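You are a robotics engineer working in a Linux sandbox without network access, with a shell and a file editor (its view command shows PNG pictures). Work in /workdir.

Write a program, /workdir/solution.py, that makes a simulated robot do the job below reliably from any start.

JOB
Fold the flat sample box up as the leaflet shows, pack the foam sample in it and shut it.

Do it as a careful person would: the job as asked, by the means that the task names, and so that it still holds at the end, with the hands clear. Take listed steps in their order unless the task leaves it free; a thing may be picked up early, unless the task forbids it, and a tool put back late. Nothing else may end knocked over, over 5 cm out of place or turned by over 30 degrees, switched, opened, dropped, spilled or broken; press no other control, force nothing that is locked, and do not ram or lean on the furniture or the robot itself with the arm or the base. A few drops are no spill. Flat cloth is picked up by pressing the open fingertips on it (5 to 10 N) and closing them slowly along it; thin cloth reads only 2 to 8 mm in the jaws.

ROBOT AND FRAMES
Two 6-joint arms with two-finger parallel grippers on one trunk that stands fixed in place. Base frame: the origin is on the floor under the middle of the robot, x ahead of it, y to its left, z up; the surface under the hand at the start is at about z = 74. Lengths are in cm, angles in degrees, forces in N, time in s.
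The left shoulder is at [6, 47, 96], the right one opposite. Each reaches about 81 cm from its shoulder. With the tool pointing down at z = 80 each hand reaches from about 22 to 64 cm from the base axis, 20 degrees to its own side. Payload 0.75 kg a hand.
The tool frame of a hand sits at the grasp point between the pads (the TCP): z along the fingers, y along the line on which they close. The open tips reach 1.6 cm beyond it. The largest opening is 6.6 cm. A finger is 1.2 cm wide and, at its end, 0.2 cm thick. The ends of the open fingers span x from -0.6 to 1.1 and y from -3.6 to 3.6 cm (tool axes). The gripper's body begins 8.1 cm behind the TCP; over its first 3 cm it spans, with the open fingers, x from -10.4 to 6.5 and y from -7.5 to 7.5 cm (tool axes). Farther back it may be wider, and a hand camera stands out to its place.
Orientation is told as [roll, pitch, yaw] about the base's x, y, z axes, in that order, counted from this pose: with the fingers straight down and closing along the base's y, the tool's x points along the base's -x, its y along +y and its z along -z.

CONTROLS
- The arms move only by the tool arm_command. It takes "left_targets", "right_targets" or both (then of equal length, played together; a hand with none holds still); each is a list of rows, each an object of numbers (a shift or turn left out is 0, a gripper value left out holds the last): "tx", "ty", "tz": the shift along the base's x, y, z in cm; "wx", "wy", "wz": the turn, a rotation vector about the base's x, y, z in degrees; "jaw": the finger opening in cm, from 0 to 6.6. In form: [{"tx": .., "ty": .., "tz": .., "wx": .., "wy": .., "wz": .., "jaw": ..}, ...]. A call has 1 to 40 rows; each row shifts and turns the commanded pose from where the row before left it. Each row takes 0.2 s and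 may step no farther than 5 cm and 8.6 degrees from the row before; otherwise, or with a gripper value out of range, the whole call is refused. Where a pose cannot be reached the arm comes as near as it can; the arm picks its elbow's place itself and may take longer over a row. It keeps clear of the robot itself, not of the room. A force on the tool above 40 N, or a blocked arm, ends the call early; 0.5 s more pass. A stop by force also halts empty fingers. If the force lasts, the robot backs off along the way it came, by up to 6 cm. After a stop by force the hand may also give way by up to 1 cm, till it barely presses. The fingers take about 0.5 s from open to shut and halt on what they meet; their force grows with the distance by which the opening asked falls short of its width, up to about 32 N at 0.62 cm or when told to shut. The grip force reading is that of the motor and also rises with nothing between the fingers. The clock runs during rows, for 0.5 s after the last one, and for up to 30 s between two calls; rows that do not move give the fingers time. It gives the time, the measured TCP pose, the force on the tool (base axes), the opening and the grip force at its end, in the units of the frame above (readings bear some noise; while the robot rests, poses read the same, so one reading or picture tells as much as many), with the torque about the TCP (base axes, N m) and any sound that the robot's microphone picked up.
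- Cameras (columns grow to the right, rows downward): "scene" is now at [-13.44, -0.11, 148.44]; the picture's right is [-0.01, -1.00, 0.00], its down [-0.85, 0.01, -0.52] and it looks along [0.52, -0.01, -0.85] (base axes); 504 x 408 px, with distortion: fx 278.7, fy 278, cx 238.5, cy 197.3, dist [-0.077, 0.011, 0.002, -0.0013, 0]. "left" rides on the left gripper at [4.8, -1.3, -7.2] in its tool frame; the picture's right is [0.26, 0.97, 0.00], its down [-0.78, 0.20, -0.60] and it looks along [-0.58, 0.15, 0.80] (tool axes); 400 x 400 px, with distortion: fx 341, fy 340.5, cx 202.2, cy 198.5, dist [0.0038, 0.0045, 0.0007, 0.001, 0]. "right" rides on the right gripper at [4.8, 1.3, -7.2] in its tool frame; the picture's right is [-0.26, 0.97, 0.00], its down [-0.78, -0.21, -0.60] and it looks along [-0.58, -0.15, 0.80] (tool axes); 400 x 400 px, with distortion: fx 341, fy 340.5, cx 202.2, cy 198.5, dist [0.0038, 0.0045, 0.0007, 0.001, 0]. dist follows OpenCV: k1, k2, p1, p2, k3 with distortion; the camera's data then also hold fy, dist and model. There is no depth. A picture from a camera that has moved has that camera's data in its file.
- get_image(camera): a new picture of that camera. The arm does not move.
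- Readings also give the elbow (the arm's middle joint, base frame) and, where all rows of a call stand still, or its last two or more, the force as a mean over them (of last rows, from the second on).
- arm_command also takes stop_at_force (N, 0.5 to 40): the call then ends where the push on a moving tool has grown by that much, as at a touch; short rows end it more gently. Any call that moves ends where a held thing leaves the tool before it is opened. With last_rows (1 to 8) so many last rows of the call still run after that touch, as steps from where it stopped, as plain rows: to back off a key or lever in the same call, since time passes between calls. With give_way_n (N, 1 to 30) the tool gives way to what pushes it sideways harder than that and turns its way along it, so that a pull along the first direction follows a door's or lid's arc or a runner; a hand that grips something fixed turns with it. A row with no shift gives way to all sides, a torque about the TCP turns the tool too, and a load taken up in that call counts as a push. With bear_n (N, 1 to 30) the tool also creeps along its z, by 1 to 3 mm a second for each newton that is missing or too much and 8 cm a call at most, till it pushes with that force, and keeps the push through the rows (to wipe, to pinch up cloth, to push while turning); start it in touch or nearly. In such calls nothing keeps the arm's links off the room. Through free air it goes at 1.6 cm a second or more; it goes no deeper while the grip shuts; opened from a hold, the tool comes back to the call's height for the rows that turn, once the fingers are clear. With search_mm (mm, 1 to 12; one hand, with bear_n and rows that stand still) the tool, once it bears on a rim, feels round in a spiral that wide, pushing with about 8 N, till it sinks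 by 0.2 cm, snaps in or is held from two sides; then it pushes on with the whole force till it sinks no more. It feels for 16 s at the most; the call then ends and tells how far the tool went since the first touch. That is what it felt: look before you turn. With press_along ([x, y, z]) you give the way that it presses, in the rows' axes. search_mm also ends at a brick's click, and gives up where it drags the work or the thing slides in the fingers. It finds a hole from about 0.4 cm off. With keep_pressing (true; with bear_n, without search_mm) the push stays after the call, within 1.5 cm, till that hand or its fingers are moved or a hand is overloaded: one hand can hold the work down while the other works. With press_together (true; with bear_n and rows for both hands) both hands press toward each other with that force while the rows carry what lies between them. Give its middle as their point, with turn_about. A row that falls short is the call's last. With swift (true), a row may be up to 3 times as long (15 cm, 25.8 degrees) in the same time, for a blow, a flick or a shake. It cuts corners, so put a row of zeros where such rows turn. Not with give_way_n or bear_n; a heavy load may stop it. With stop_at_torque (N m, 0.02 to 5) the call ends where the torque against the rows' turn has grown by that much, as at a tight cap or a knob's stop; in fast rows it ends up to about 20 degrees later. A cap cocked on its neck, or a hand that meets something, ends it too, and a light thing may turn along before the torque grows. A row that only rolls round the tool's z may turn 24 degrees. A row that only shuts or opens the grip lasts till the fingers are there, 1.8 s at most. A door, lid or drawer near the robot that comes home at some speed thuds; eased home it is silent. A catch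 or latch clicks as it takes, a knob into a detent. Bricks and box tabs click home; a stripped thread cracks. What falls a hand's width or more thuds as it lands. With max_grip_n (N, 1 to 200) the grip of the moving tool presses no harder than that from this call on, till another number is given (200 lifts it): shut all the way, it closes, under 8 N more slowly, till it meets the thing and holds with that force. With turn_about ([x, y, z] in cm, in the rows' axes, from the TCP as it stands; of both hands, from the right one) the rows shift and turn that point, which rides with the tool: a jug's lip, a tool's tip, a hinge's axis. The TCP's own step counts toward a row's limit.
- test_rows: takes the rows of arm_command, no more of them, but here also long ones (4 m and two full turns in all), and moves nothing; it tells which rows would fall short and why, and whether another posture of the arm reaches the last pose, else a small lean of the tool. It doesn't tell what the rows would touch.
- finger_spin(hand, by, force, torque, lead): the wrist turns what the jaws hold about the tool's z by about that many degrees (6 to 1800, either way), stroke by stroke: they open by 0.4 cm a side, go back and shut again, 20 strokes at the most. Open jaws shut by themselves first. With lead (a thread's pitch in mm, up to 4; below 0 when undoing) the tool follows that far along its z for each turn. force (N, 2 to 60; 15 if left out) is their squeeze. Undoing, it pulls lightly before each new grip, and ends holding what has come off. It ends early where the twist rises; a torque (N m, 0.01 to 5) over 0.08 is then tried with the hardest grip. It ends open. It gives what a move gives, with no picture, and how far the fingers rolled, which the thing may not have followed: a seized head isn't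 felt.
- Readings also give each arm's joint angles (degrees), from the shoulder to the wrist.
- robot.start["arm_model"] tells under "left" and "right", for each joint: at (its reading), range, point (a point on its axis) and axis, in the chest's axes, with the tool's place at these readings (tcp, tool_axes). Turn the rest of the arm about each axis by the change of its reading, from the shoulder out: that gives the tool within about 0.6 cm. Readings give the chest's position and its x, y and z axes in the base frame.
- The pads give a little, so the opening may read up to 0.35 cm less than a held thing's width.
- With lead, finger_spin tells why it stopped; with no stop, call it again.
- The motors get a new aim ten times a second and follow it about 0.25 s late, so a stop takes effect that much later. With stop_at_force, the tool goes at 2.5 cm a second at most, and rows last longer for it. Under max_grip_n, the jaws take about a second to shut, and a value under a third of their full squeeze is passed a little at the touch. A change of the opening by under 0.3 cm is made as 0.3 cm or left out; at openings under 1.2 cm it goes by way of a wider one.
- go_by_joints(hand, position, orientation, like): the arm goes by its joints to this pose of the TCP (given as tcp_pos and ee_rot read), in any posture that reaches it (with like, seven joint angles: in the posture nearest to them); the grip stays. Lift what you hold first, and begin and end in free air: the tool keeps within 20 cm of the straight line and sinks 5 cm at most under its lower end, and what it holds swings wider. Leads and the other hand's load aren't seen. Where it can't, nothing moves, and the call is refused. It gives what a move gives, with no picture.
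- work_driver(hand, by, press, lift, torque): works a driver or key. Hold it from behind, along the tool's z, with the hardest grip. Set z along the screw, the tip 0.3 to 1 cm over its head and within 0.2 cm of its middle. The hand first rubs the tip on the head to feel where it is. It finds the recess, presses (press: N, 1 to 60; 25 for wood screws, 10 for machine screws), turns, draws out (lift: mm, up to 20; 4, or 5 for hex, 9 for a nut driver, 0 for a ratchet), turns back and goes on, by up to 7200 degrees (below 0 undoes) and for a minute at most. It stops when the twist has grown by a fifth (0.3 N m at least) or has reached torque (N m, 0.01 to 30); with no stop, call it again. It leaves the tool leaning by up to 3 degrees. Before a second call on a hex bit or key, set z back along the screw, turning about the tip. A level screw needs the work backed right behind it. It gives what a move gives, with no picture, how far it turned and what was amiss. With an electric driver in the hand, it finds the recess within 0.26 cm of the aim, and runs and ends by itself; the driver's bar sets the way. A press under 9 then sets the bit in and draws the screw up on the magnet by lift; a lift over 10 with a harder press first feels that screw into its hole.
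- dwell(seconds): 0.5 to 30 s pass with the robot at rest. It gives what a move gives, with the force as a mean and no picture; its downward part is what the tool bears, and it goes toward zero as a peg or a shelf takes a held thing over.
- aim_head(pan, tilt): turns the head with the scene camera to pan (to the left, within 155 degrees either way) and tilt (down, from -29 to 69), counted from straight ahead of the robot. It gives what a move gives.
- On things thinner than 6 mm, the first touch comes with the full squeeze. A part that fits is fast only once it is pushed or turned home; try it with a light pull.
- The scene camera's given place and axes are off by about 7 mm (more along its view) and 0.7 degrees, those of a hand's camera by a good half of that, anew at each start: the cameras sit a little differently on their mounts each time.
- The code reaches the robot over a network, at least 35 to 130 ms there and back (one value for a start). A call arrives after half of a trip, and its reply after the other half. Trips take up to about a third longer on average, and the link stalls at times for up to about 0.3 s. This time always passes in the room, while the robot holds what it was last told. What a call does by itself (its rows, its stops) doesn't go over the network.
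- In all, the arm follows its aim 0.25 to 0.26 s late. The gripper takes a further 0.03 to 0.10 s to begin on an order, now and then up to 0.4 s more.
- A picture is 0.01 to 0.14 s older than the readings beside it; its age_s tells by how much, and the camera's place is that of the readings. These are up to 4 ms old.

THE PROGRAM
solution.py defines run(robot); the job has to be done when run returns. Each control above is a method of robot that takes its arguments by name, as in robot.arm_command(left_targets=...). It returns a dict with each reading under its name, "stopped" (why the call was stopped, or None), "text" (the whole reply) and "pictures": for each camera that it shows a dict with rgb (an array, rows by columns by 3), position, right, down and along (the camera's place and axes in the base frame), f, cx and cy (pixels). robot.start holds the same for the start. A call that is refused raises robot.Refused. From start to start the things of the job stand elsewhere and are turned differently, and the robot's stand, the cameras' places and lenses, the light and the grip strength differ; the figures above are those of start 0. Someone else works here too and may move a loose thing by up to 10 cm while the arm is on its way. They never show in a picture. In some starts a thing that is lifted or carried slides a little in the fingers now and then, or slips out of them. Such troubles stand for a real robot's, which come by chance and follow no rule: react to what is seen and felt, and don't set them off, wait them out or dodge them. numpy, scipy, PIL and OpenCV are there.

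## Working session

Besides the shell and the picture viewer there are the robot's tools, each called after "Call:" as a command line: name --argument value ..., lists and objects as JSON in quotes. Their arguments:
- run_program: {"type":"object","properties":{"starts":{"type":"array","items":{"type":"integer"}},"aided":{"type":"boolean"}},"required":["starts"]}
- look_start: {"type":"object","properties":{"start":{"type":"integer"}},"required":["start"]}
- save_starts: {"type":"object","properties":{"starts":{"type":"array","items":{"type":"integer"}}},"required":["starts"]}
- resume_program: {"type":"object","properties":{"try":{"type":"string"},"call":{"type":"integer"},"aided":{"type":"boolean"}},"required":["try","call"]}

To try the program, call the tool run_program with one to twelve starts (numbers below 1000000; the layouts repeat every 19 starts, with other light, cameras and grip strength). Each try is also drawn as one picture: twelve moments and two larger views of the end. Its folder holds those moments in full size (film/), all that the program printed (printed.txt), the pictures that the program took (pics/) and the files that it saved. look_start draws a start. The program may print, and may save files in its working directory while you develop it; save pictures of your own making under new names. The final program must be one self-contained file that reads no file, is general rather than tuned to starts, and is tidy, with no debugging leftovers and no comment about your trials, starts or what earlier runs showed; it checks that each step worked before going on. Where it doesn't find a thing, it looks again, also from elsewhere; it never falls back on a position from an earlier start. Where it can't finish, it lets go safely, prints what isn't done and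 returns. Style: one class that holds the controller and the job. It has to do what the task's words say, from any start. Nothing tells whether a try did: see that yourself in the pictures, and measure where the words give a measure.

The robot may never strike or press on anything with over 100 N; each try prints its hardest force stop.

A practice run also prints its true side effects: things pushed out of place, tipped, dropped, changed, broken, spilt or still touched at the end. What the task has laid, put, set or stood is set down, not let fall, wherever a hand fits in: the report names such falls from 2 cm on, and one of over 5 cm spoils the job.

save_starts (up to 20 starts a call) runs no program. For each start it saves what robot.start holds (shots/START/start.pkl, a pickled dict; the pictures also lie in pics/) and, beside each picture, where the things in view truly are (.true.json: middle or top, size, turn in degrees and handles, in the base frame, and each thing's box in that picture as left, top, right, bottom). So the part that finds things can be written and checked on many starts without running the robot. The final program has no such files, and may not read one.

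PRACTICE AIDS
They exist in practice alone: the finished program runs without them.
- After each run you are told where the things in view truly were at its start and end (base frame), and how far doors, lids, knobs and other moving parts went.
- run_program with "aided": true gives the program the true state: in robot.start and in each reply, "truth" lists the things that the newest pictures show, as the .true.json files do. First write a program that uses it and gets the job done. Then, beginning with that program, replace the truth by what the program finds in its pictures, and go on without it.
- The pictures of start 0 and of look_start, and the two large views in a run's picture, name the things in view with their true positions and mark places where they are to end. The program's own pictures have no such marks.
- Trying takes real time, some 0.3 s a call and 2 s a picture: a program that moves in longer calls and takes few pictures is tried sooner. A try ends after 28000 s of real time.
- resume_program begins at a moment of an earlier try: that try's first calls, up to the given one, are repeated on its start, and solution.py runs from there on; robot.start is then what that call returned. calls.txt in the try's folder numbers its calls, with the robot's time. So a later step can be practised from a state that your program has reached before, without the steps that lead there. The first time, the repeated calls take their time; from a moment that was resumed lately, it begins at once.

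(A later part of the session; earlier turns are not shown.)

```bash
cd /workdir; ls; ls dev runs; cat dev/base.py; cat dev/kin.py
```

```text
dev
pics
runs
shots
solution.py
start0
dev:
ba.py
base.py
cal.py
e1.py
e2.py
e3.py
flat.py
kin.py
mont.py
track.py
util.py

runs:
002_start0
003_start9
004_start9
005_start4
006_start4
007_start4
008_start4
009_start13
009_start4
import numpy as np, pickle, cv2
from scipy.spatial.transform import Rotation as Rot
R0=np.diag([-1.,1,-1])
H=('left','right')
def rpy(v): return Rot.from_euler('xyz',v,degrees=True).as_matrix()@R0
def rv(v): return Rot.from_rotvec(v,degrees=True).as_matrix()
def unit(v): v=np.array(v,float); return v/np.linalg.norm(v)
def frame(z,y):
    z=unit(z); y=np.array(y,float); y=unit(y-z*(y@z)); return np.c_[np.cross(y,z),y,z]
class Dev:
    def __init__(s,robot):
        s.r=robot; s.o=robot.start; s.log=[]
        s.P={h:np.array(s.o[h+'_tcp_pos']) for h in H}
        s.R={h:rpy(s.o[h+'_ee_rot']) for h in H}
        s.J={h:s.o[h+'_opening'] for h in H}
        s.T={}; s.keep(s.o,'start'); s.out=open('out.txt','w')
    def p(s,*a):
        print(*a,file=s.out,flush=True)
    def keep(s,o,tag):
        if 'left_tcp_pos' in o: s.o=o
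        for t in o.get('truth',[]): s.T[t['name'].replace('flat sample box ','')]=t
        s.log.append(dict(o,tag=tag,P=dict(s.P),R=dict(s.R),J=dict(s.J)))
        return o
    def save(s): pickle.dump(s.log,open('log.pkl','wb'))
    def pic(s,c,tag=''): return s.keep(s.r.get_image(camera=c),tag)
    def rows(s,h,way,step,turn):
        out=[];P,R=s.P[h],s.R[h]
        for w in way:
            p=np.array(w[0],float) if w[0] is not None else P; Rn=w[1] if w[1] is not None else R
            a=Rot.from_matrix(Rn@R.T).as_rotvec(degrees=True); d=p-P
            n=int(np.ceil(max(np.linalg.norm(d)/step,np.linalg.norm(a)/turn,1)))
            row=dict(tx=d[0]/n,ty=d[1]/n,tz=d[2]/n,wx=a[0]/n,wy=a[1]/n,wz=a[2]/n)
            if len(w)>2 and w[2] is not None: row['jaw']=w[2]; s.J[h]=w[2]
            out+=[row]*n; P,R=p,Rn
        s.P[h],s.R[h]=P,R
        return out
    def go(s,step=3,turn=7,tag='',opt={},**ways):
        rows={h:s.rows(h,w if isinstance(w,list) else [w],step,turn) for h,w in ways.items()}
        n=max(map(len,rows.values()))
        for h in rows: rows[h]+=[{'tx':0}]*(n-len(rows[h]))
        for i in range(0,n,40):
            o=s.keep(s.r.arm_command(**{h+'_targets':r[i:i+40] for h,r in rows.items()},**opt),tag)
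            if o['stopped']: s.p('STOP',o['stopped']); break
        return o
    def box(s):
        T=s.T; c=np.array(T['inside']['top']); a=np.radians(T['inside']['yaw'])
        R=np.array([[np.cos(a),-np.sin(a),0],[np.sin(a),np.cos(a),0],[0,0,1]]); c[2]=74
        return c,R
    def state(s,tag=''):
        o=s.o; T=s.T
        s.p(tag,'t',o['clock'],*[f"{h[0]} cmd {s.P[h].round(2)} err {(np.array(o[h+'_tcp_pos'])-s.P[h]).round(2)} F {o[h+'_force']} jaw {o[h+'_opening']}" for h in H])
        s.p('     box',T['flat sample box']['centre'],T['flat sample box']['yaw'],T['flat sample box']['tilt'],{k:v['now'] for k,v in T.items() if abs(v.get('now',0))>0.5})
def run(robot):
    d=Dev(robot)
    try: main(d)
    finally: d.save()
def bpose(d,tip,z,y,fy=0,box=None):
    c,B=box or d.box()
    R=B@frame(z,y); return (c+B@np.array(tip,float)-R@np.array([0.25,fy,1.6]),R)
def tipnow(d,h,fy=0):
    c,B=d.box(); R=rpy(d.o[h+'_ee_rot']); return B.T@(np.array(d.o[h+'_tcp_pos'])+R@np.array([0.25,fy,1.6])-c)
def brief(d,tag,h,fy=0):
    T=d.T; b=T['flat sample box']
    d.p(tag,'tip',tipnow(d,h,fy).round(2),'F',d.o[h+'_force'],'jaw',d.o[h+'_opening'],d.o[h+'_finger_force'],b['centre'],b['yaw'],b['tilt'],{k:v['now'] for k,v in T.items() if abs(v.get('now',0))>0.3})
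import numpy as np
from scipy.spatial.transform import Rotation as Rot
class Kin:
    def __init__(s,start,h):
        m=start['arm_model'][h]; k=[0,1,3,4,5,6]
        s.at=np.radians(np.array(m['at'])[k]); s.rng=np.radians(np.array(m['range'])[k])
        s.pt=np.array(m['point'])[k]+[0,0,96.]; s.ax=np.array(m['axis'])[k]; s.ax/=np.linalg.norm(s.ax,axis=1)[:,None]
        s.tcp=np.array(m['tcp'])+[0,0,96.]; u,_,v=np.linalg.svd(np.array(m['tool_axes']).T); s.R=u@v
    def fk(s,q,full=False):
        R=np.eye(3); t=np.zeros(3); A=[];P=[]
        for a,p,d in zip(s.ax,s.pt,q-s.at):
            A.append(R@a); P.append(R@p+t)
            K=np.array([[0,-a[2],a[1]],[a[2],0,-a[0]],[-a[1],a[0],0]]); Q=np.eye(3)+np.sin(d)*K+(1-np.cos(d))*K@K
            t=t+R@(p-Q@p); R=R@Q
        x=R@s.tcp+t
        if full:
            A=np.array(A);P=np.array(P); return x,R@s.R,np.r_[np.cross(A,x-P).T,A.T],P
        return x,R@s.R
    def ik(s,p,R,q):
        q=q.copy()
        for i in range(50):
            x,Rq,J,_=s.fk(q,True); e=np.r_[p-x,20*Rot.from_matrix(R@Rq.T).as_rotvec()]; J[3:]*=20
            if abs(e).max()<1e-3: break
            q+=np.clip(np.linalg.solve(J.T@J+0.5*np.eye(6),J.T@e),-.3,.3)
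        return q,np.linalg.norm(e)
def joints(o,h): return np.radians(np.array(o[h+'_joint angles'])[[0,1,3,4,5,6]])
```

View /workdir/start0/pics/000_scene.png

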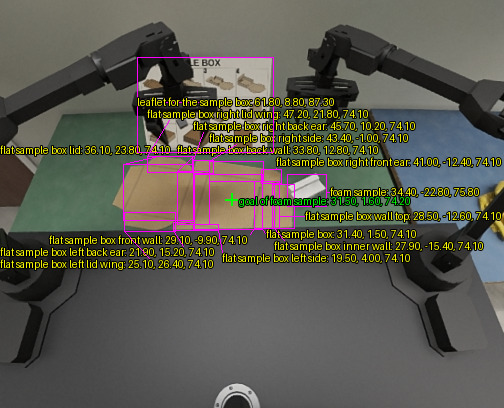

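```bash
cd /workdir; cat dev/util.py dev/flat.py dev/cal.py dev/e3.py dev/mont.py; cat dev/e2.py
```

```text
import numpy as np, pickle, cv2
from scipy.spatial.transform import Rotation as Rot
np.set_printoptions(precision=2,suppress=True,linewidth=200)
R0=np.diag([-1.,1,-1])
def rpy(v): return Rot.from_euler('xyz',v,degrees=True).as_matrix()@R0
def pics(run):
    L=pickle.load(open(run+'/log.pkl','rb')); out=[]; last=None
    for o in L:
        if 'left_tcp_pos' in o: last=o
        for c,p in o.get('pictures',{}).items(): out.append((c,p,last,o))
    return out
def campose(p):
    R=np.array([p['right'],p['down'],p['along']],float); u,s,v=np.linalg.svd(R); return u@v,np.array(p['position'],float)
def proj(p,X,pose=None):
    R,t=pose or campose(p); Y=(np.asarray(X,float)-t)@R.T
    x=Y[...,0]/Y[...,2]; y=Y[...,1]/Y[...,2]; r=x*x+y*y; k1,k2,p1,p2,k3=p['dist']
    k=1+k1*r+k2*r*r
    return np.stack([p['f']*(x*k+2*p1*x*y+p2*(r+2*x*x))+p['cx'],p['fy']*(y*k+p1*(r+2*y*y)+2*p2*x*y)+p['cy']],-1)
def rays(p,uv,pose=None):
    R,t=pose or campose(p); K=np.array([[p['f'],0,p['cx']],[0,p['fy'],p['cy']],[0,0,1]])
    n=cv2.undistortPoints(np.asarray(uv,float).reshape(-1,1,2),K,np.array(p['dist'],float)).reshape(-1,2)
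    return np.c_[n,np.ones(len(n))]@R
def onplane(p,uv,z,pose=None):
    R,t=pose or campose(p); d=rays(p,uv,(R,t)); return t+d*((z-t[2])/d[:,2])[:,None]
import sys; sys.path.insert(0,'/workdir/dev')
from util import *
from scipy.ndimage import map_coordinates, gaussian_filter
HALF=np.array([(0,-19.85),(3.6,-19.85),(3.6,-20.05),(7,-20.05),(7,-19.85),(9.07,-19.85),(9.38,-14.6),(9.81,-14.9),(13.62,-14.9),(14.63,-12.88),(14.64,-8.85),(14.78,-8.85),(14.78,8.62),(14.64,8.62),(14.65,12.2),(13.64,14.23),(9.8,14.23),(9.49,14.42),(10.81,14.95),(12.17,16.41),(13.74,19.27),(13.74,28.88),(9.3,30.65),(9.25,31.1),(8.85,31.1),(7.65,35.58),(0,35.58)])
P=[];N=[]
for sg in (1,-1):
    for a,b in zip(HALF,HALF[1:]):
        d=b-a; L=np.linalg.norm(d)
        if L<0.8: continue
        for f in np.linspace(.25/L,1-.25/L,max(2,int(L/.4))): P.append(np.r_[(a+f*d)*[sg,1],0.16]); N.append([sg*d[1]/L,-d[0]/L,0])
P=np.array(P);N=np.array(N)
def meas(p,g,pose,w):
    u=proj(p,P,pose); T=np.c_[-N[:,1],N[:,0],N[:,2]]
    t=proj(p,P+0.01*T,pose)-u; t/=np.linalg.norm(t,axis=1)[:,None]; n=np.c_[t[:,1],-t[:,0]]
    n*=np.sign(((proj(p,P+0.01*N,pose)-u)*n).sum(1))[:,None]
    s=np.arange(-w-3,w+3.01,0.5); Q=u[:,None]+s[None,:,None]*n[:,None]
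    v=map_coordinates(g,[Q[...,1],Q[...,0]],order=1,cval=np.nan)
    ins,out=v[:,:-12],v[:,12:]; d=v[:,4:-8]-v[:,8:-4]; d=np.nan_to_num(np.where((ins>8)&(out<-8),d,-1),nan=-1)
    k=d.argmax(1); ok=d.max(1)>5; r=np.arange(len(k))
    seg=v[r[:,None],k[:,None]+np.arange(13)]; 
    with np.errstate(all='ignore'): e=s[k]+(np.clip((seg-seg[:,-1:])/(seg[:,:1]-seg[:,-1:]),0,1).sum(1)-0.5)*0.5
    Y=(P-pose[1])@pose[0].T; ok&=(Y[:,2]>3)&(abs(Y[:,:2]).max(1)<1.2*Y[:,2])&np.isfinite(e)
    return ok,u+np.nan_to_num(e)[:,None]*n,n
def move(pose,x): return Rot.from_rotvec(x[:3]).as_matrix().T@pose[0], pose[1]+x[3:]@pose[0]
def fit(p,pose0,ws=(40,25,15,8,4,3,3)):
    im=p['rgb'].astype(float); g=gaussian_filter(im[...,0]-im[...,1],0.6); x=np.zeros(6); S=np.diag(1/np.array([.06,.06,.06,1,1,1])**2)
    for w in ws:
        ok,q,n=meas(p,g,move(pose0,x),w)
        if ok.sum()<10: return None
        for it in range(3):
            f=lambda x:((proj(p,P[ok],move(pose0,x))-q[ok])*n[ok]).sum(1)
            r=f(x); J=np.array([(f(x+1e-4*e)-r)/1e-4 for e in np.eye(6)]).T
            sc=max(w/4/(1+it),0.4); W=1/(1+(r/sc)**2)/sc**2/4
            A=J.T@(J*W[:,None]); x=x-np.linalg.solve(A+S,J.T@(W*r)+S@x)
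    return move(pose0,x),A,int((abs(r)<1).sum()),ok.sum(),np.median(abs(r))
def truthbox(o):
    T={t['name']:t for t in o}; A=[];Bp=[]
    ref={'inner wall':(0,-17.33),'front wall':(0,-11.68),'back wall':(0,11.42),'lid':(0,22.6),'left side':(-12.2,-.12),'right side':(12.2,-.12),'lid flap':(0,33.37),'':(0,-0.1),'wall top':(0,-14.55),'left front ear':(-12.22,-11.87),'right front ear':(12.22,-11.87),'left back ear':(-12.22,11.42),'right back ear':(12.22,11.42)}
    for k,v in ref.items():
        n=('flat sample box '+k).strip()
        if n in T: A.append(v); Bp.append(T[n]['centre'][:2])
    A=np.array(A)@[1,1j]; Bp=np.array(Bp)@[1,1j]; z=((Bp-Bp.mean())*np.conj(A-A.mean())).sum(); z/=abs(z); c=Bp.mean()-z*A.mean()
    return np.array([c.real,c.imag,74.]),Rot.from_rotvec([0,0,np.angle(z)]).as_matrix()
if __name__=='__main__':
  for run in sys.argv[1:]:
    ps=pics('/workdir/runs/'+run); c,B=truthbox(ps[0][3]['truth']); out=[]
    for cam,p,o,_ in ps[3:]:
        R,t=campose(p); r=fit(p,(R@B,B.T@(t-c)))
        if r is None: print('fail'); continue
        (R1,t1),A,n,m,med=r; R1=R1@B.T; t1=B@t1+c
        if n<0.85*m: print(cam,'poor',n,m,med); continue
        out.append((cam,{k:v for k,v in p.items() if k!='rgb'},{k:v for k,v in o.items() if k!='pictures'},R1,t1,A))
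    print(run,len(out)); pickle.dump((ps[0][3]['arm_model'],out),open('/workdir/runs/'+run+'/fits.pkl','wb'))
import sys; sys.path.insert(0,'/workdir/dev')
from util import *; from kin import *
from scipy.optimize import least_squares
for run in sys.argv[1:]:
  am,F=pickle.load(open('/workdir/runs/'+run+'/fits.pkl','rb'))
  for h in ('left','right'):
    K=Kin(dict(arm_model=am),h); D=[]
    for cam,p,o,R1,t1,A in F:
        if cam!=h: continue
        x=np.array(o[h+'_tcp_pos']); R=rpy(o[h+'_ee_rot']); q,_=K.ik(x,R,joints(o,h)); _,_,J,P=K.fk(q,True); Ax=J[3:].T
        g=lambda p:np.einsum('ij,j->i',np.cross(Ax,p-P),[0,0,-1.])/100
        Rc,tc=campose(p); 
        D.append((q,g(x+R@[-2,0,-11]),g(P[4])*[1,1,1,0,0,0],Rc@R,R.T@(tc-x),R1,t1,np.linalg.cholesky(np.linalg.inv(np.linalg.inv(A+1e-3*np.eye(6))+np.diag([.003**2]*3+[.08**2]*3))).T,A))
    def res(z,mode,raw=False):
        out=[]
        for q,gw,gm,M,m,R1,t1,Lw,A in D:
            dq=z[:6].copy()
            if mode>=1: dq+=z[12:18]*gw/np.array([1,.5,.3,.05,.05,.02])
            if mode>=2: dq+=z[18:24]*np.tanh(gw/0.005)
            if mode>=3: dq+=z[24:30]*np.sin(q)+z[30:36]*np.cos(q)
            x,R=K.fk(q+dq); Rc=Rot.from_rotvec(z[6:9]).as_matrix()@M@R.T; tc=x+R@(m+z[9:12])
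            e=np.r_[Rot.from_matrix(Rc@R1.T).as_rotvec(),Rc@(t1-tc)]
            if raw:
                S=np.linalg.inv(A+np.diag([1/.02**2]*3+[1/.5**2]*3))@A; e=S@e
                tip=M@(np.array([0,0,1.6])-m); out.append(np.r_[np.degrees(Rc.T@e[:3]),Rc.T@(e[3:]+np.cross(e[:3],tip))])
            else: out.append(Lw@e)
        if raw: return np.array(out)
        return np.r_[np.concatenate(out),z/np.r_[.02,.02,.02,.05,.05,.08,[.007]*3,[.3]*3,[.02]*24]]
    print(run,h,len(D),'raw rms',np.sqrt((res(np.zeros(36),0,True)**2).mean(0)))
    for mode in range(4):
        s=least_squares(res,np.zeros(36),args=(mode,)); z=s.x
        print('  ',mode,'rms',np.sqrt((res(z,mode,True)**2).mean(0)),'off',np.degrees(z[:6]),'mount',np.degrees(z[6:9]),z[9:12]); 
        if mode in(2,): print('        ',np.degrees(z[12:18]),np.degrees(z[18:24]))
OUT=np.array([(9.07,-19.85),(9.38,-14.6),(13.6,-14.9),(14.7,-12.9),(14.7,12.2),(13.6,14.2),(9.5,14.4),(13.74,19.3),(13.74,28.9),(8.9,31),(7.65,35.6)])
OUT=np.r_[OUT,OUT[::-1]*[-1,1],OUT[:1]]
OUT=np.concatenate([np.linspace(a,b,int(np.linalg.norm(a-b))+1) for a,b in zip(OUT,OUT[1:])])
BODY=np.array([(x,y,z) for x,y,z in [(0,3.5,1.6),(0,-3.5,1.6),(2.5,7.5,-8),(-2.5,7.5,-8),(2.5,-7.5,-8),(-2.5,-7.5,-8),(6.5,0,-7),(-10.4,2,-10),(-10.4,-2,-10)]],float)
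def main(d):
    c,B=d.box(); rng=np.random.default_rng(1)
    W=np.c_[OUT,0*OUT[:,0]]@B.T+c
    d.go(right=([32,-35,105],R0),left=([32,38,105],R0)); d.pic('scene')
    for h,sg in (('left',1),('right',-1)):
        K=Kin(d.r.start,h); q,_=K.ik(d.P[h],d.R[h],joints(d.o,h)); home=q.copy()
        def ok(q,z=77):
            x,R=K.fk(q); X=x+BODY@R.T
            return X[:,2].min()>z and X[:,0].min()>22 and X[:,0].max()<56 and (q>K.rng[:,0]+.1).all() and (q<K.rng[:,1]-.1).all() and q[4]>0.35 and q[2]>0.3
        def to(q0,q1,tag):
            n=int(np.degrees(abs(q1-q0)*[2,2,2,1,1,1]).max()/5)+1
            d.go(step=5,turn=8.5,tag=tag,**{h:[K.fk(q0+(q1-q0)*f) for f in np.linspace(0,1,n+1)[1:]]})
        n=0
        while n<16:
            p=np.array([rng.uniform(26,52),rng.uniform(-14,24),rng.uniform(79,92)])
            R=rv(np.r_[rng.uniform(-25,25,2)+[-15*sg,0],0])@rv([0,0,rng.uniform(-180,180)])@R0
            q1,e=K.ik(p,R,q)
            if e>0.01 or not all(ok(q+(q1-q)*f) for f in np.linspace(0.1,1,10)): continue
            C=np.array([[0.26*sg,0.97,0],[-0.78,0.2*sg,-0.6],[-0.58,0.15*sg,0.8]]); Y=((W-p)@R-[4.8,-1.3*sg,-7.2])@C.T
            u=Y[:,:2]/Y[:,2:]; vis=(Y[:,2]>0)&(abs(u)<0.55).all(1)&((u[:,1]<-0.3)|(abs(u[:,0])<0.2))
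            if vis.sum()<35 or np.linalg.eigvalsh(np.cov(W[vis,:2].T))[0]<6: continue
            to(q,q1,'big'); q=q1; d.pic(h); n+=1
            for k in range(3):
                q1=q+np.radians(rng.normal(size=6)*rng.choice([1,3]))
                if ok(q1): to(q,q1,'small'); q=q1
            if n%4==0: d.pic(h)
        x,R=K.fk(q); q1,_=K.ik(x+[0,0,8],R,q); to(q,q1,'big'); to(q1,home,'big')
    # the platform as the arm's own planner sees it
    for h,y in (('left',5),('right',-5)):
      for z in (75.6,80,86):
        rows=d.rows(h,[([32,y,90],R0),([32,y,z],R0)],40,90); d.P[h]=np.array(d.o[h+'_tcp_pos']); 
        o=d.r.test_rows(**{h+'_targets':rows+[dict(tx=-1)]*22}); d.p(h,z,o['text'][:600])
import sys,glob
from PIL import Image, ImageDraw
def mont(fs,out='/tmp/a.png',cols=5,sz=400):
    ims=[Image.open(f).convert('RGB') for f in fs]
    ims=[i.resize((sz,int(sz*i.height/i.width)),Image.LANCZOS) for i in ims]
    h=max(i.height for i in ims); rows=(len(ims)+cols-1)//cols
    W=Image.new('RGB',(sz*min(cols,len(ims)),h*rows))
    for k,(f,i) in enumerate(zip(fs,ims)):
        ImageDraw.Draw(i).text((3,3),f.split('/')[-1][:-4],fill=(255,255,0)); W.paste(i,((k%cols)*sz,(k//cols)*h))
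    W.save(out)
if __name__=='__main__':
    mont(sys.argv[3:],cols=int(sys.argv[1]),sz=int(sys.argv[2]))
def main(d):
    P=lambda *a: bpose(d,*a)
    zr=(0.0,0.4,-0.9); yr=(-1,0,0)
    d.go(right=P((-2,-1,8),zr,yr),left=P((17,2,8),(0,-0.45,-0.85),(1,0,0),3.3)); d.pic('scene')
    d.go(step=1,right=P((-2,-1,-2.5),zr,yr)); brief(d,'hold','right')
    zl=(-0.3,-0.45,-0.85); yl=(1,0,0)
    L=lambda x,z: P((x,1,z),zl,yl,3.3)
    d.go(step=2,left=[L(17,4),L(17,-0.8)])
    d.go(step=1,left=L(12.6,-0.8)); 
    d.go(step=1,left=[L(12.6,2.2),L(12.4,3.2),L(12,4.2)]); brief(d,'   lift','left',3.3)
    d.go(step=2,left=L(17,4)); brief(d,'   back','left',3.3)
    d.go(step=2,left=[L(17,-0.8)])
    d.go(step=1,left=[L(13.6,-0.8),L(13.2,2.5),L(12.0,4.0)]); brief(d,'lift','left',3.3)
    for t in (0,0,0,5,20,0):
        d.go(step=1.5,left=L(9,4)); brief(d,'up','left',3.3)
        if t: d.keep(d.r.dwell(seconds=t),''); brief(d,'dwell %d'%t,'left',3.3)
        d.go(step=1.5,left=L(15,3)); brief(d,'back','left',3.3)
    # reverse bending
    for x in (13,15):
        d.go(step=2,left=[L(15,8),L(7,8),L(7,3),L(x,3)]); brief(d,'reverse','left',3.3)
        d.go(step=2,left=[L(7,3)]); brief(d,'free','left',3.3)
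        d.go(step=2,left=[L(7,8)])
    d.go(left=[L(7,12),P((0,25,20),zl,yl)],right=P((-2,-1,5),zr,yr))
    # one handed pinch on the near side with the right hand
    zr=(0,0.35,-0.93)
    def Q(a,z,x=-8.8):
        a=np.radians(a); R=rv([0,np.degrees(a),0])@frame(zr,yr)
        return P((x,-3,z),R[:,2],R[:,1],-3.3)
    d.go(right=Q(0,4)); d.pic('right')
    d.go(step=1,right=Q(-1,-1.5)); brief(d,'press','right',-3.3); d.pic('right')
    d.go(right=[Q(-1,-1.5)+(5.6,)]*3); brief(d,'squeeze','right',-2.8); d.pic('right')
    for a,j in ((8,5.4),(16,5.2),(24,5),(30,4.5)):
        d.go(turn=4,right=Q(a,-1.5)+(j,)); brief(d,'turn','right',-j/2)
    d.pic('right')
```

```bash
cd /workdir; cat shots/4/pics/*scene*.true.json | head -c 5000; ls shots/4 shots/4/pics; python3 -c "
import pickle
s=pickle.load(open('shots/4/start.pkl','rb'))
print(s['arm_model'])
print({k:v for k,v in s['pictures']['left'].items() if k!='rgb'})
"
```

```text
{"time_s": 0.0, "things": [{"name": "flat sample box", "centre": [36.2, 4.1, 74.1], "size": [19.2, 17.9, 0.2], "yaw": 10.0, "tilt": 0, "foot_top_z": [74.0, 74.2], "box": [139, 154, 214, 222]}, {"name": "foam sample", "centre": [36.8, -24.4, 75.7], "size": [11.0, 5.6, 3.4], "yaw": 47.0, "tilt": 0, "foot_top_z": [74.0, 77.4], "box": [243, 145, 281, 175]}, {"name": "flat sample box inside", "top": [36.2, 4.3, 74.2], "size": [16.6, 14.6], "yaw": 10.0}, {"name": "flat sample box inner wall", "centre": [39.2, -12.8, 74.1], "handles": [[39.5, -14.5, 74.1]], "moves": "turns", "axis": [-0.98, -0.18, 0.0], "pivot": [38.8, -10.3, 74.1], "now": -0.0, "shut_open": [90.0, 0.0], "box": [207, 143, 245, 191]}, {"name": "flat sample box left front ear", "centre": [26.2, -9.5, 74.1], "handles": [[27.7, -11.5, 74.1]], "moves": "turns", "axis": [-0.98, -0.18, 0.0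], "pivot": [25.7, -6.6, 74.1], "now": -0.0, "shut_open": [90.0, 0.0], "box": [214, 192, 237, 212]}, {"name": "flat sample box wall top", "centre": [38.7, -10.0, 74.1], "moves": "turns", "axis": [-0.98, -0.18, 0.0], "pivot": [38.7, -9.8, 74.1], "now": -0.0, "shut_open": [90.0, 0.0], "box": [205, 148, 230, 192]}, {"name": "flat sample box front wall", "centre": [38.2, -7.3, 74.1], "moves": "turns", "axis": [-0.98, -0.18, 0.0], "pivot": [37.8, -4.7, 74.1], "now": -0.0, "shut_open": [90.0, 0.0], "box": [191, 148, 230, 198]}, {"name": "flat sample box back wall", "centre": [34.1, 15.5, 74.1], "moves": "turns", "axis": [0.98, 0.18, 0.0], "pivot": [34.6, 13.0, 74.1], "now": -0.0, "shut_open": [90.0, 0.0], "box": [123, 173, 157, 230]}, {"name": "flat sample box left back ear", "centre": [22.2, 13.3, 74.1], "handles": [[22.8, 15.6, 74.1]], "moves": "turns", "axis": [0.98, 0.18, 0.0], "pivot": [22.6, 10.5, 74.1], "now": 0.0, "shut_open": [90.0, 0.0], "box": [140, 222, 162, 235]}, {"name": "flat sample box lid", "centre": [32.1, 26.5, 74.1], "moves": "turns", "axis": [0.98, 0.18, 0.0], "pivot": [33.7, 18.1, 74.1], "now": 0.0, "shut_open": [90.0, 0.0], "box": [70, 179, 140, 251]}, {"name": "flat sample box right back ear", "centre": [46.1, 17.6, 74.1], "handles": [[45.3, 19.6, 74.1]], "moves": "turns", "axis": [0.98, 0.18, 0.0], "pivot": [46.7, 14.9, 74.1], "now": 0.0, "shut_open": [90.0, 0.0], "box": [120, 162, 139, 179]}, {"name": "flat sample box left side", "centre": [24.2, 2.0, 74.1], "moves": "turns", "axis": [-0.18, 0.98, 0.0], "pivot": [26.7, 2.4, 74.1], "now": 0.0, "shut_open": [90.0, 0.0], "box": [159, 198, 220, 231]}, {"name": "flat sample box left lid wing", "centre": [20.9, 24.9, 74.1], "handles": [[19.1, 25.8, 74.1]], "moves": "turns", "axis": [-0.18, 0.98, 0.0], "pivot":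 [23.0, 24.9, 74.1], "now": 0.0, "shut_open": [90.0, 0.0], "box": [96, 229, 138, 247]}, {"name": "flat sample box right side", "centre": [48.2, 6.3, 74.1], "moves": "turns", "axis": [0.18, -0.98, 0.0], "pivot": [45.6, 5.8, 74.1], "now": 0.0, "shut_open": [90.0, 0.0], "box": [135, 143, 190, 173]}, {"name": "flat sample box right front ear", "centre": [50.2, -5.2, 74.1], "handles": [[50.2, -7.5, 74.1]], "moves": "turns", "axis": [-0.98, -0.18, 0.0], "pivot": [49.8, -2.3, 74.1], "now": -0.0, "shut_open": [90.0, 0.0], "box": [185, 139, 206, 153]}, {"name": "flat sample box right lid wing", "centre": [43.2, 28.9, 74.1], "handles": [[44.6, 30.4, 74.1]], "moves": "turns", "axis": [0.18, -0.98, 0.0], "pivot": [41.2, 28.2, 74.1], "now": 0.0, "shut_open": [90.0, 0.0], "box": [71, 176, 122, 200]}]}shots/4:
pics
start.pkl

shots/4/pics:
000_left.json
000_left.png
000_left.true.json
000_right.json
000_right.png
000_right.true.json
000_scene.json
000_scene.png
000_scene.true.json
{'left': {'at': [51.46, 14.51, 0.0, 71.23, -0.03, 94.89, 51.27], 'range': [[-175.0, 175.0], [-104.0, 70.0], [0.0, 0.0], [2.0, 178.0], [-175.0, 175.0], [-105.0, 126.0], [-175.0, 175.0]], 'point': [[6.0, 47.0, -4.81], [6.0, 47.0, 0.0], [6.0, 47.0, 0.0], [14.28, 36.61, 27.55], [26.7, 21.01, 29.03], [32.92, 13.21, 29.78], [32.85, 13.31, 19.3]], 'axis': [[0.0, 0.0, -1.0], [0.7821, 0.6231, 0.0], [0.0, 0.0, 0.0], [0.7821, 0.6231, 0.0], [-0.6214, 0.78, -0.0742], [0.7821, 0.6231, 0.0005], [0.0065, -0.009, 0.9999]], 'slides': [False, False, False, False, False, False, False], 'tcp': [32.8, 13.39, 9.8], 'tool_axes': [[-1.0, 0.0023, 0.0058], [0.0024, 1.0, 0.009], [-0.0057, 0.009, -0.9999]]}, 'right': {'at': [50.85, 10.92, 0.0, 81.16, 0.0, 88.68, 50.7], 'range': [[-175.0, 175.0], [-104.0, 70.0], [0.0, 0.0], [2.0, 178.0],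 [-175.0, 175.0], [-105.0, 126.0], [-175.0, 175.0]], 'point': [[6.0, -47.0, -4.8], [6.0, -47.0, 0.0], [6.0, -47.0, 0.0], [13.28, -38.06, 28.33], [25.9, -22.56, 27.6], [32.2, -14.81, 27.24], [32.12, -14.92, 16.77]], 'axis': [[0.0, 0.0, 1.0], [-0.7755, 0.6313, 0.0], [0.0, 0.0, 0.0], [-0.7755, 0.6313, 0.0], [0.6309, 0.775, -0.0363], [-0.7755, 0.6313, 0.0], [-0.0084, -0.0104, -0.9999]], 'slides': [False, False, False, False, False, False, False], 'tcp': [32.04, -15.02, 7.27], 'tool_axes': [[-1.0, -0.0019, 0.0076], [-0.002, 0.9999, -0.0103], [-0.0076, -0.0103, -0.9999]]}}
{'position': array([ 28.05,  12.08, 112.99]), 'right': array([-0.2532,  0.9673,  0.0103]), 'down': array([0.7803, 0.1979, 0.5932]), 'along': array([ 0.5719,  0.1582, -0.805 ]), 'f': 341.0, 'cx': 202.2, 'cy': 198.5, 'fy': 340.5, 'dist': array([0.0038, 0.0045, 0.0007, 0.001 , 0.    ]), 'model': 'radial', 'age_s': 0.032}
```

```bash
cd /workdir; ls pics runs/002_start0/pics runs/003_start9/pics | head -80; cat runs/009_start4/printed.txt | tail -20; ls runs/009_start4
```

```text
pics:

runs/002_start0/pics:
000_left.json
000_left.png
000_right.json
000_right.png
000_scene.json
000_scene.png
003_left.json
003_left.png
005_left.json
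005_left.png
008_left.json
008_left.png
010_left.json
010_left.png
012_left.json
012_left.png
015_scene.json
015_scene.png

runs/003_start9/pics:
000_left.json
000_left.png
000_right.json
000_right.png
000_scene.json
000_scene.png
002_scene.json
002_scene.png
004_left.json
004_left.png
006_left.json
006_left.png
009_left.json
009_left.png
011_left.json
011_left.png
013_left.json
013_left.png
016_left.json
016_left.png
018_left.json
018_left.png
020_left.json
020_left.png
024_right.json
024_right.png
026_right.json
026_right.png
029_right.json
029_right.png
031_right.json
031_right.png
033_right.json
033_right.png
036_right.json
036_right.png
040_right.json
040_right.png
042_right.json
042_right.png
calls.txt
film
film.png
fits.pkl
log.pkl
out.txt
pics
printed.txt
solution.py
```

```bash
cd /workdir; python3 dev/mont.py 3 600 runs/002_start0/pics/003_left.png runs/002_start0/pics/005_left.png runs/002_start0/pics/008_left.png runs/002_start0/pics/010_left.png runs/002_start0/pics/012_left.png runs/002_start0/pics/015_scene.png
```

```text
(no output)
```

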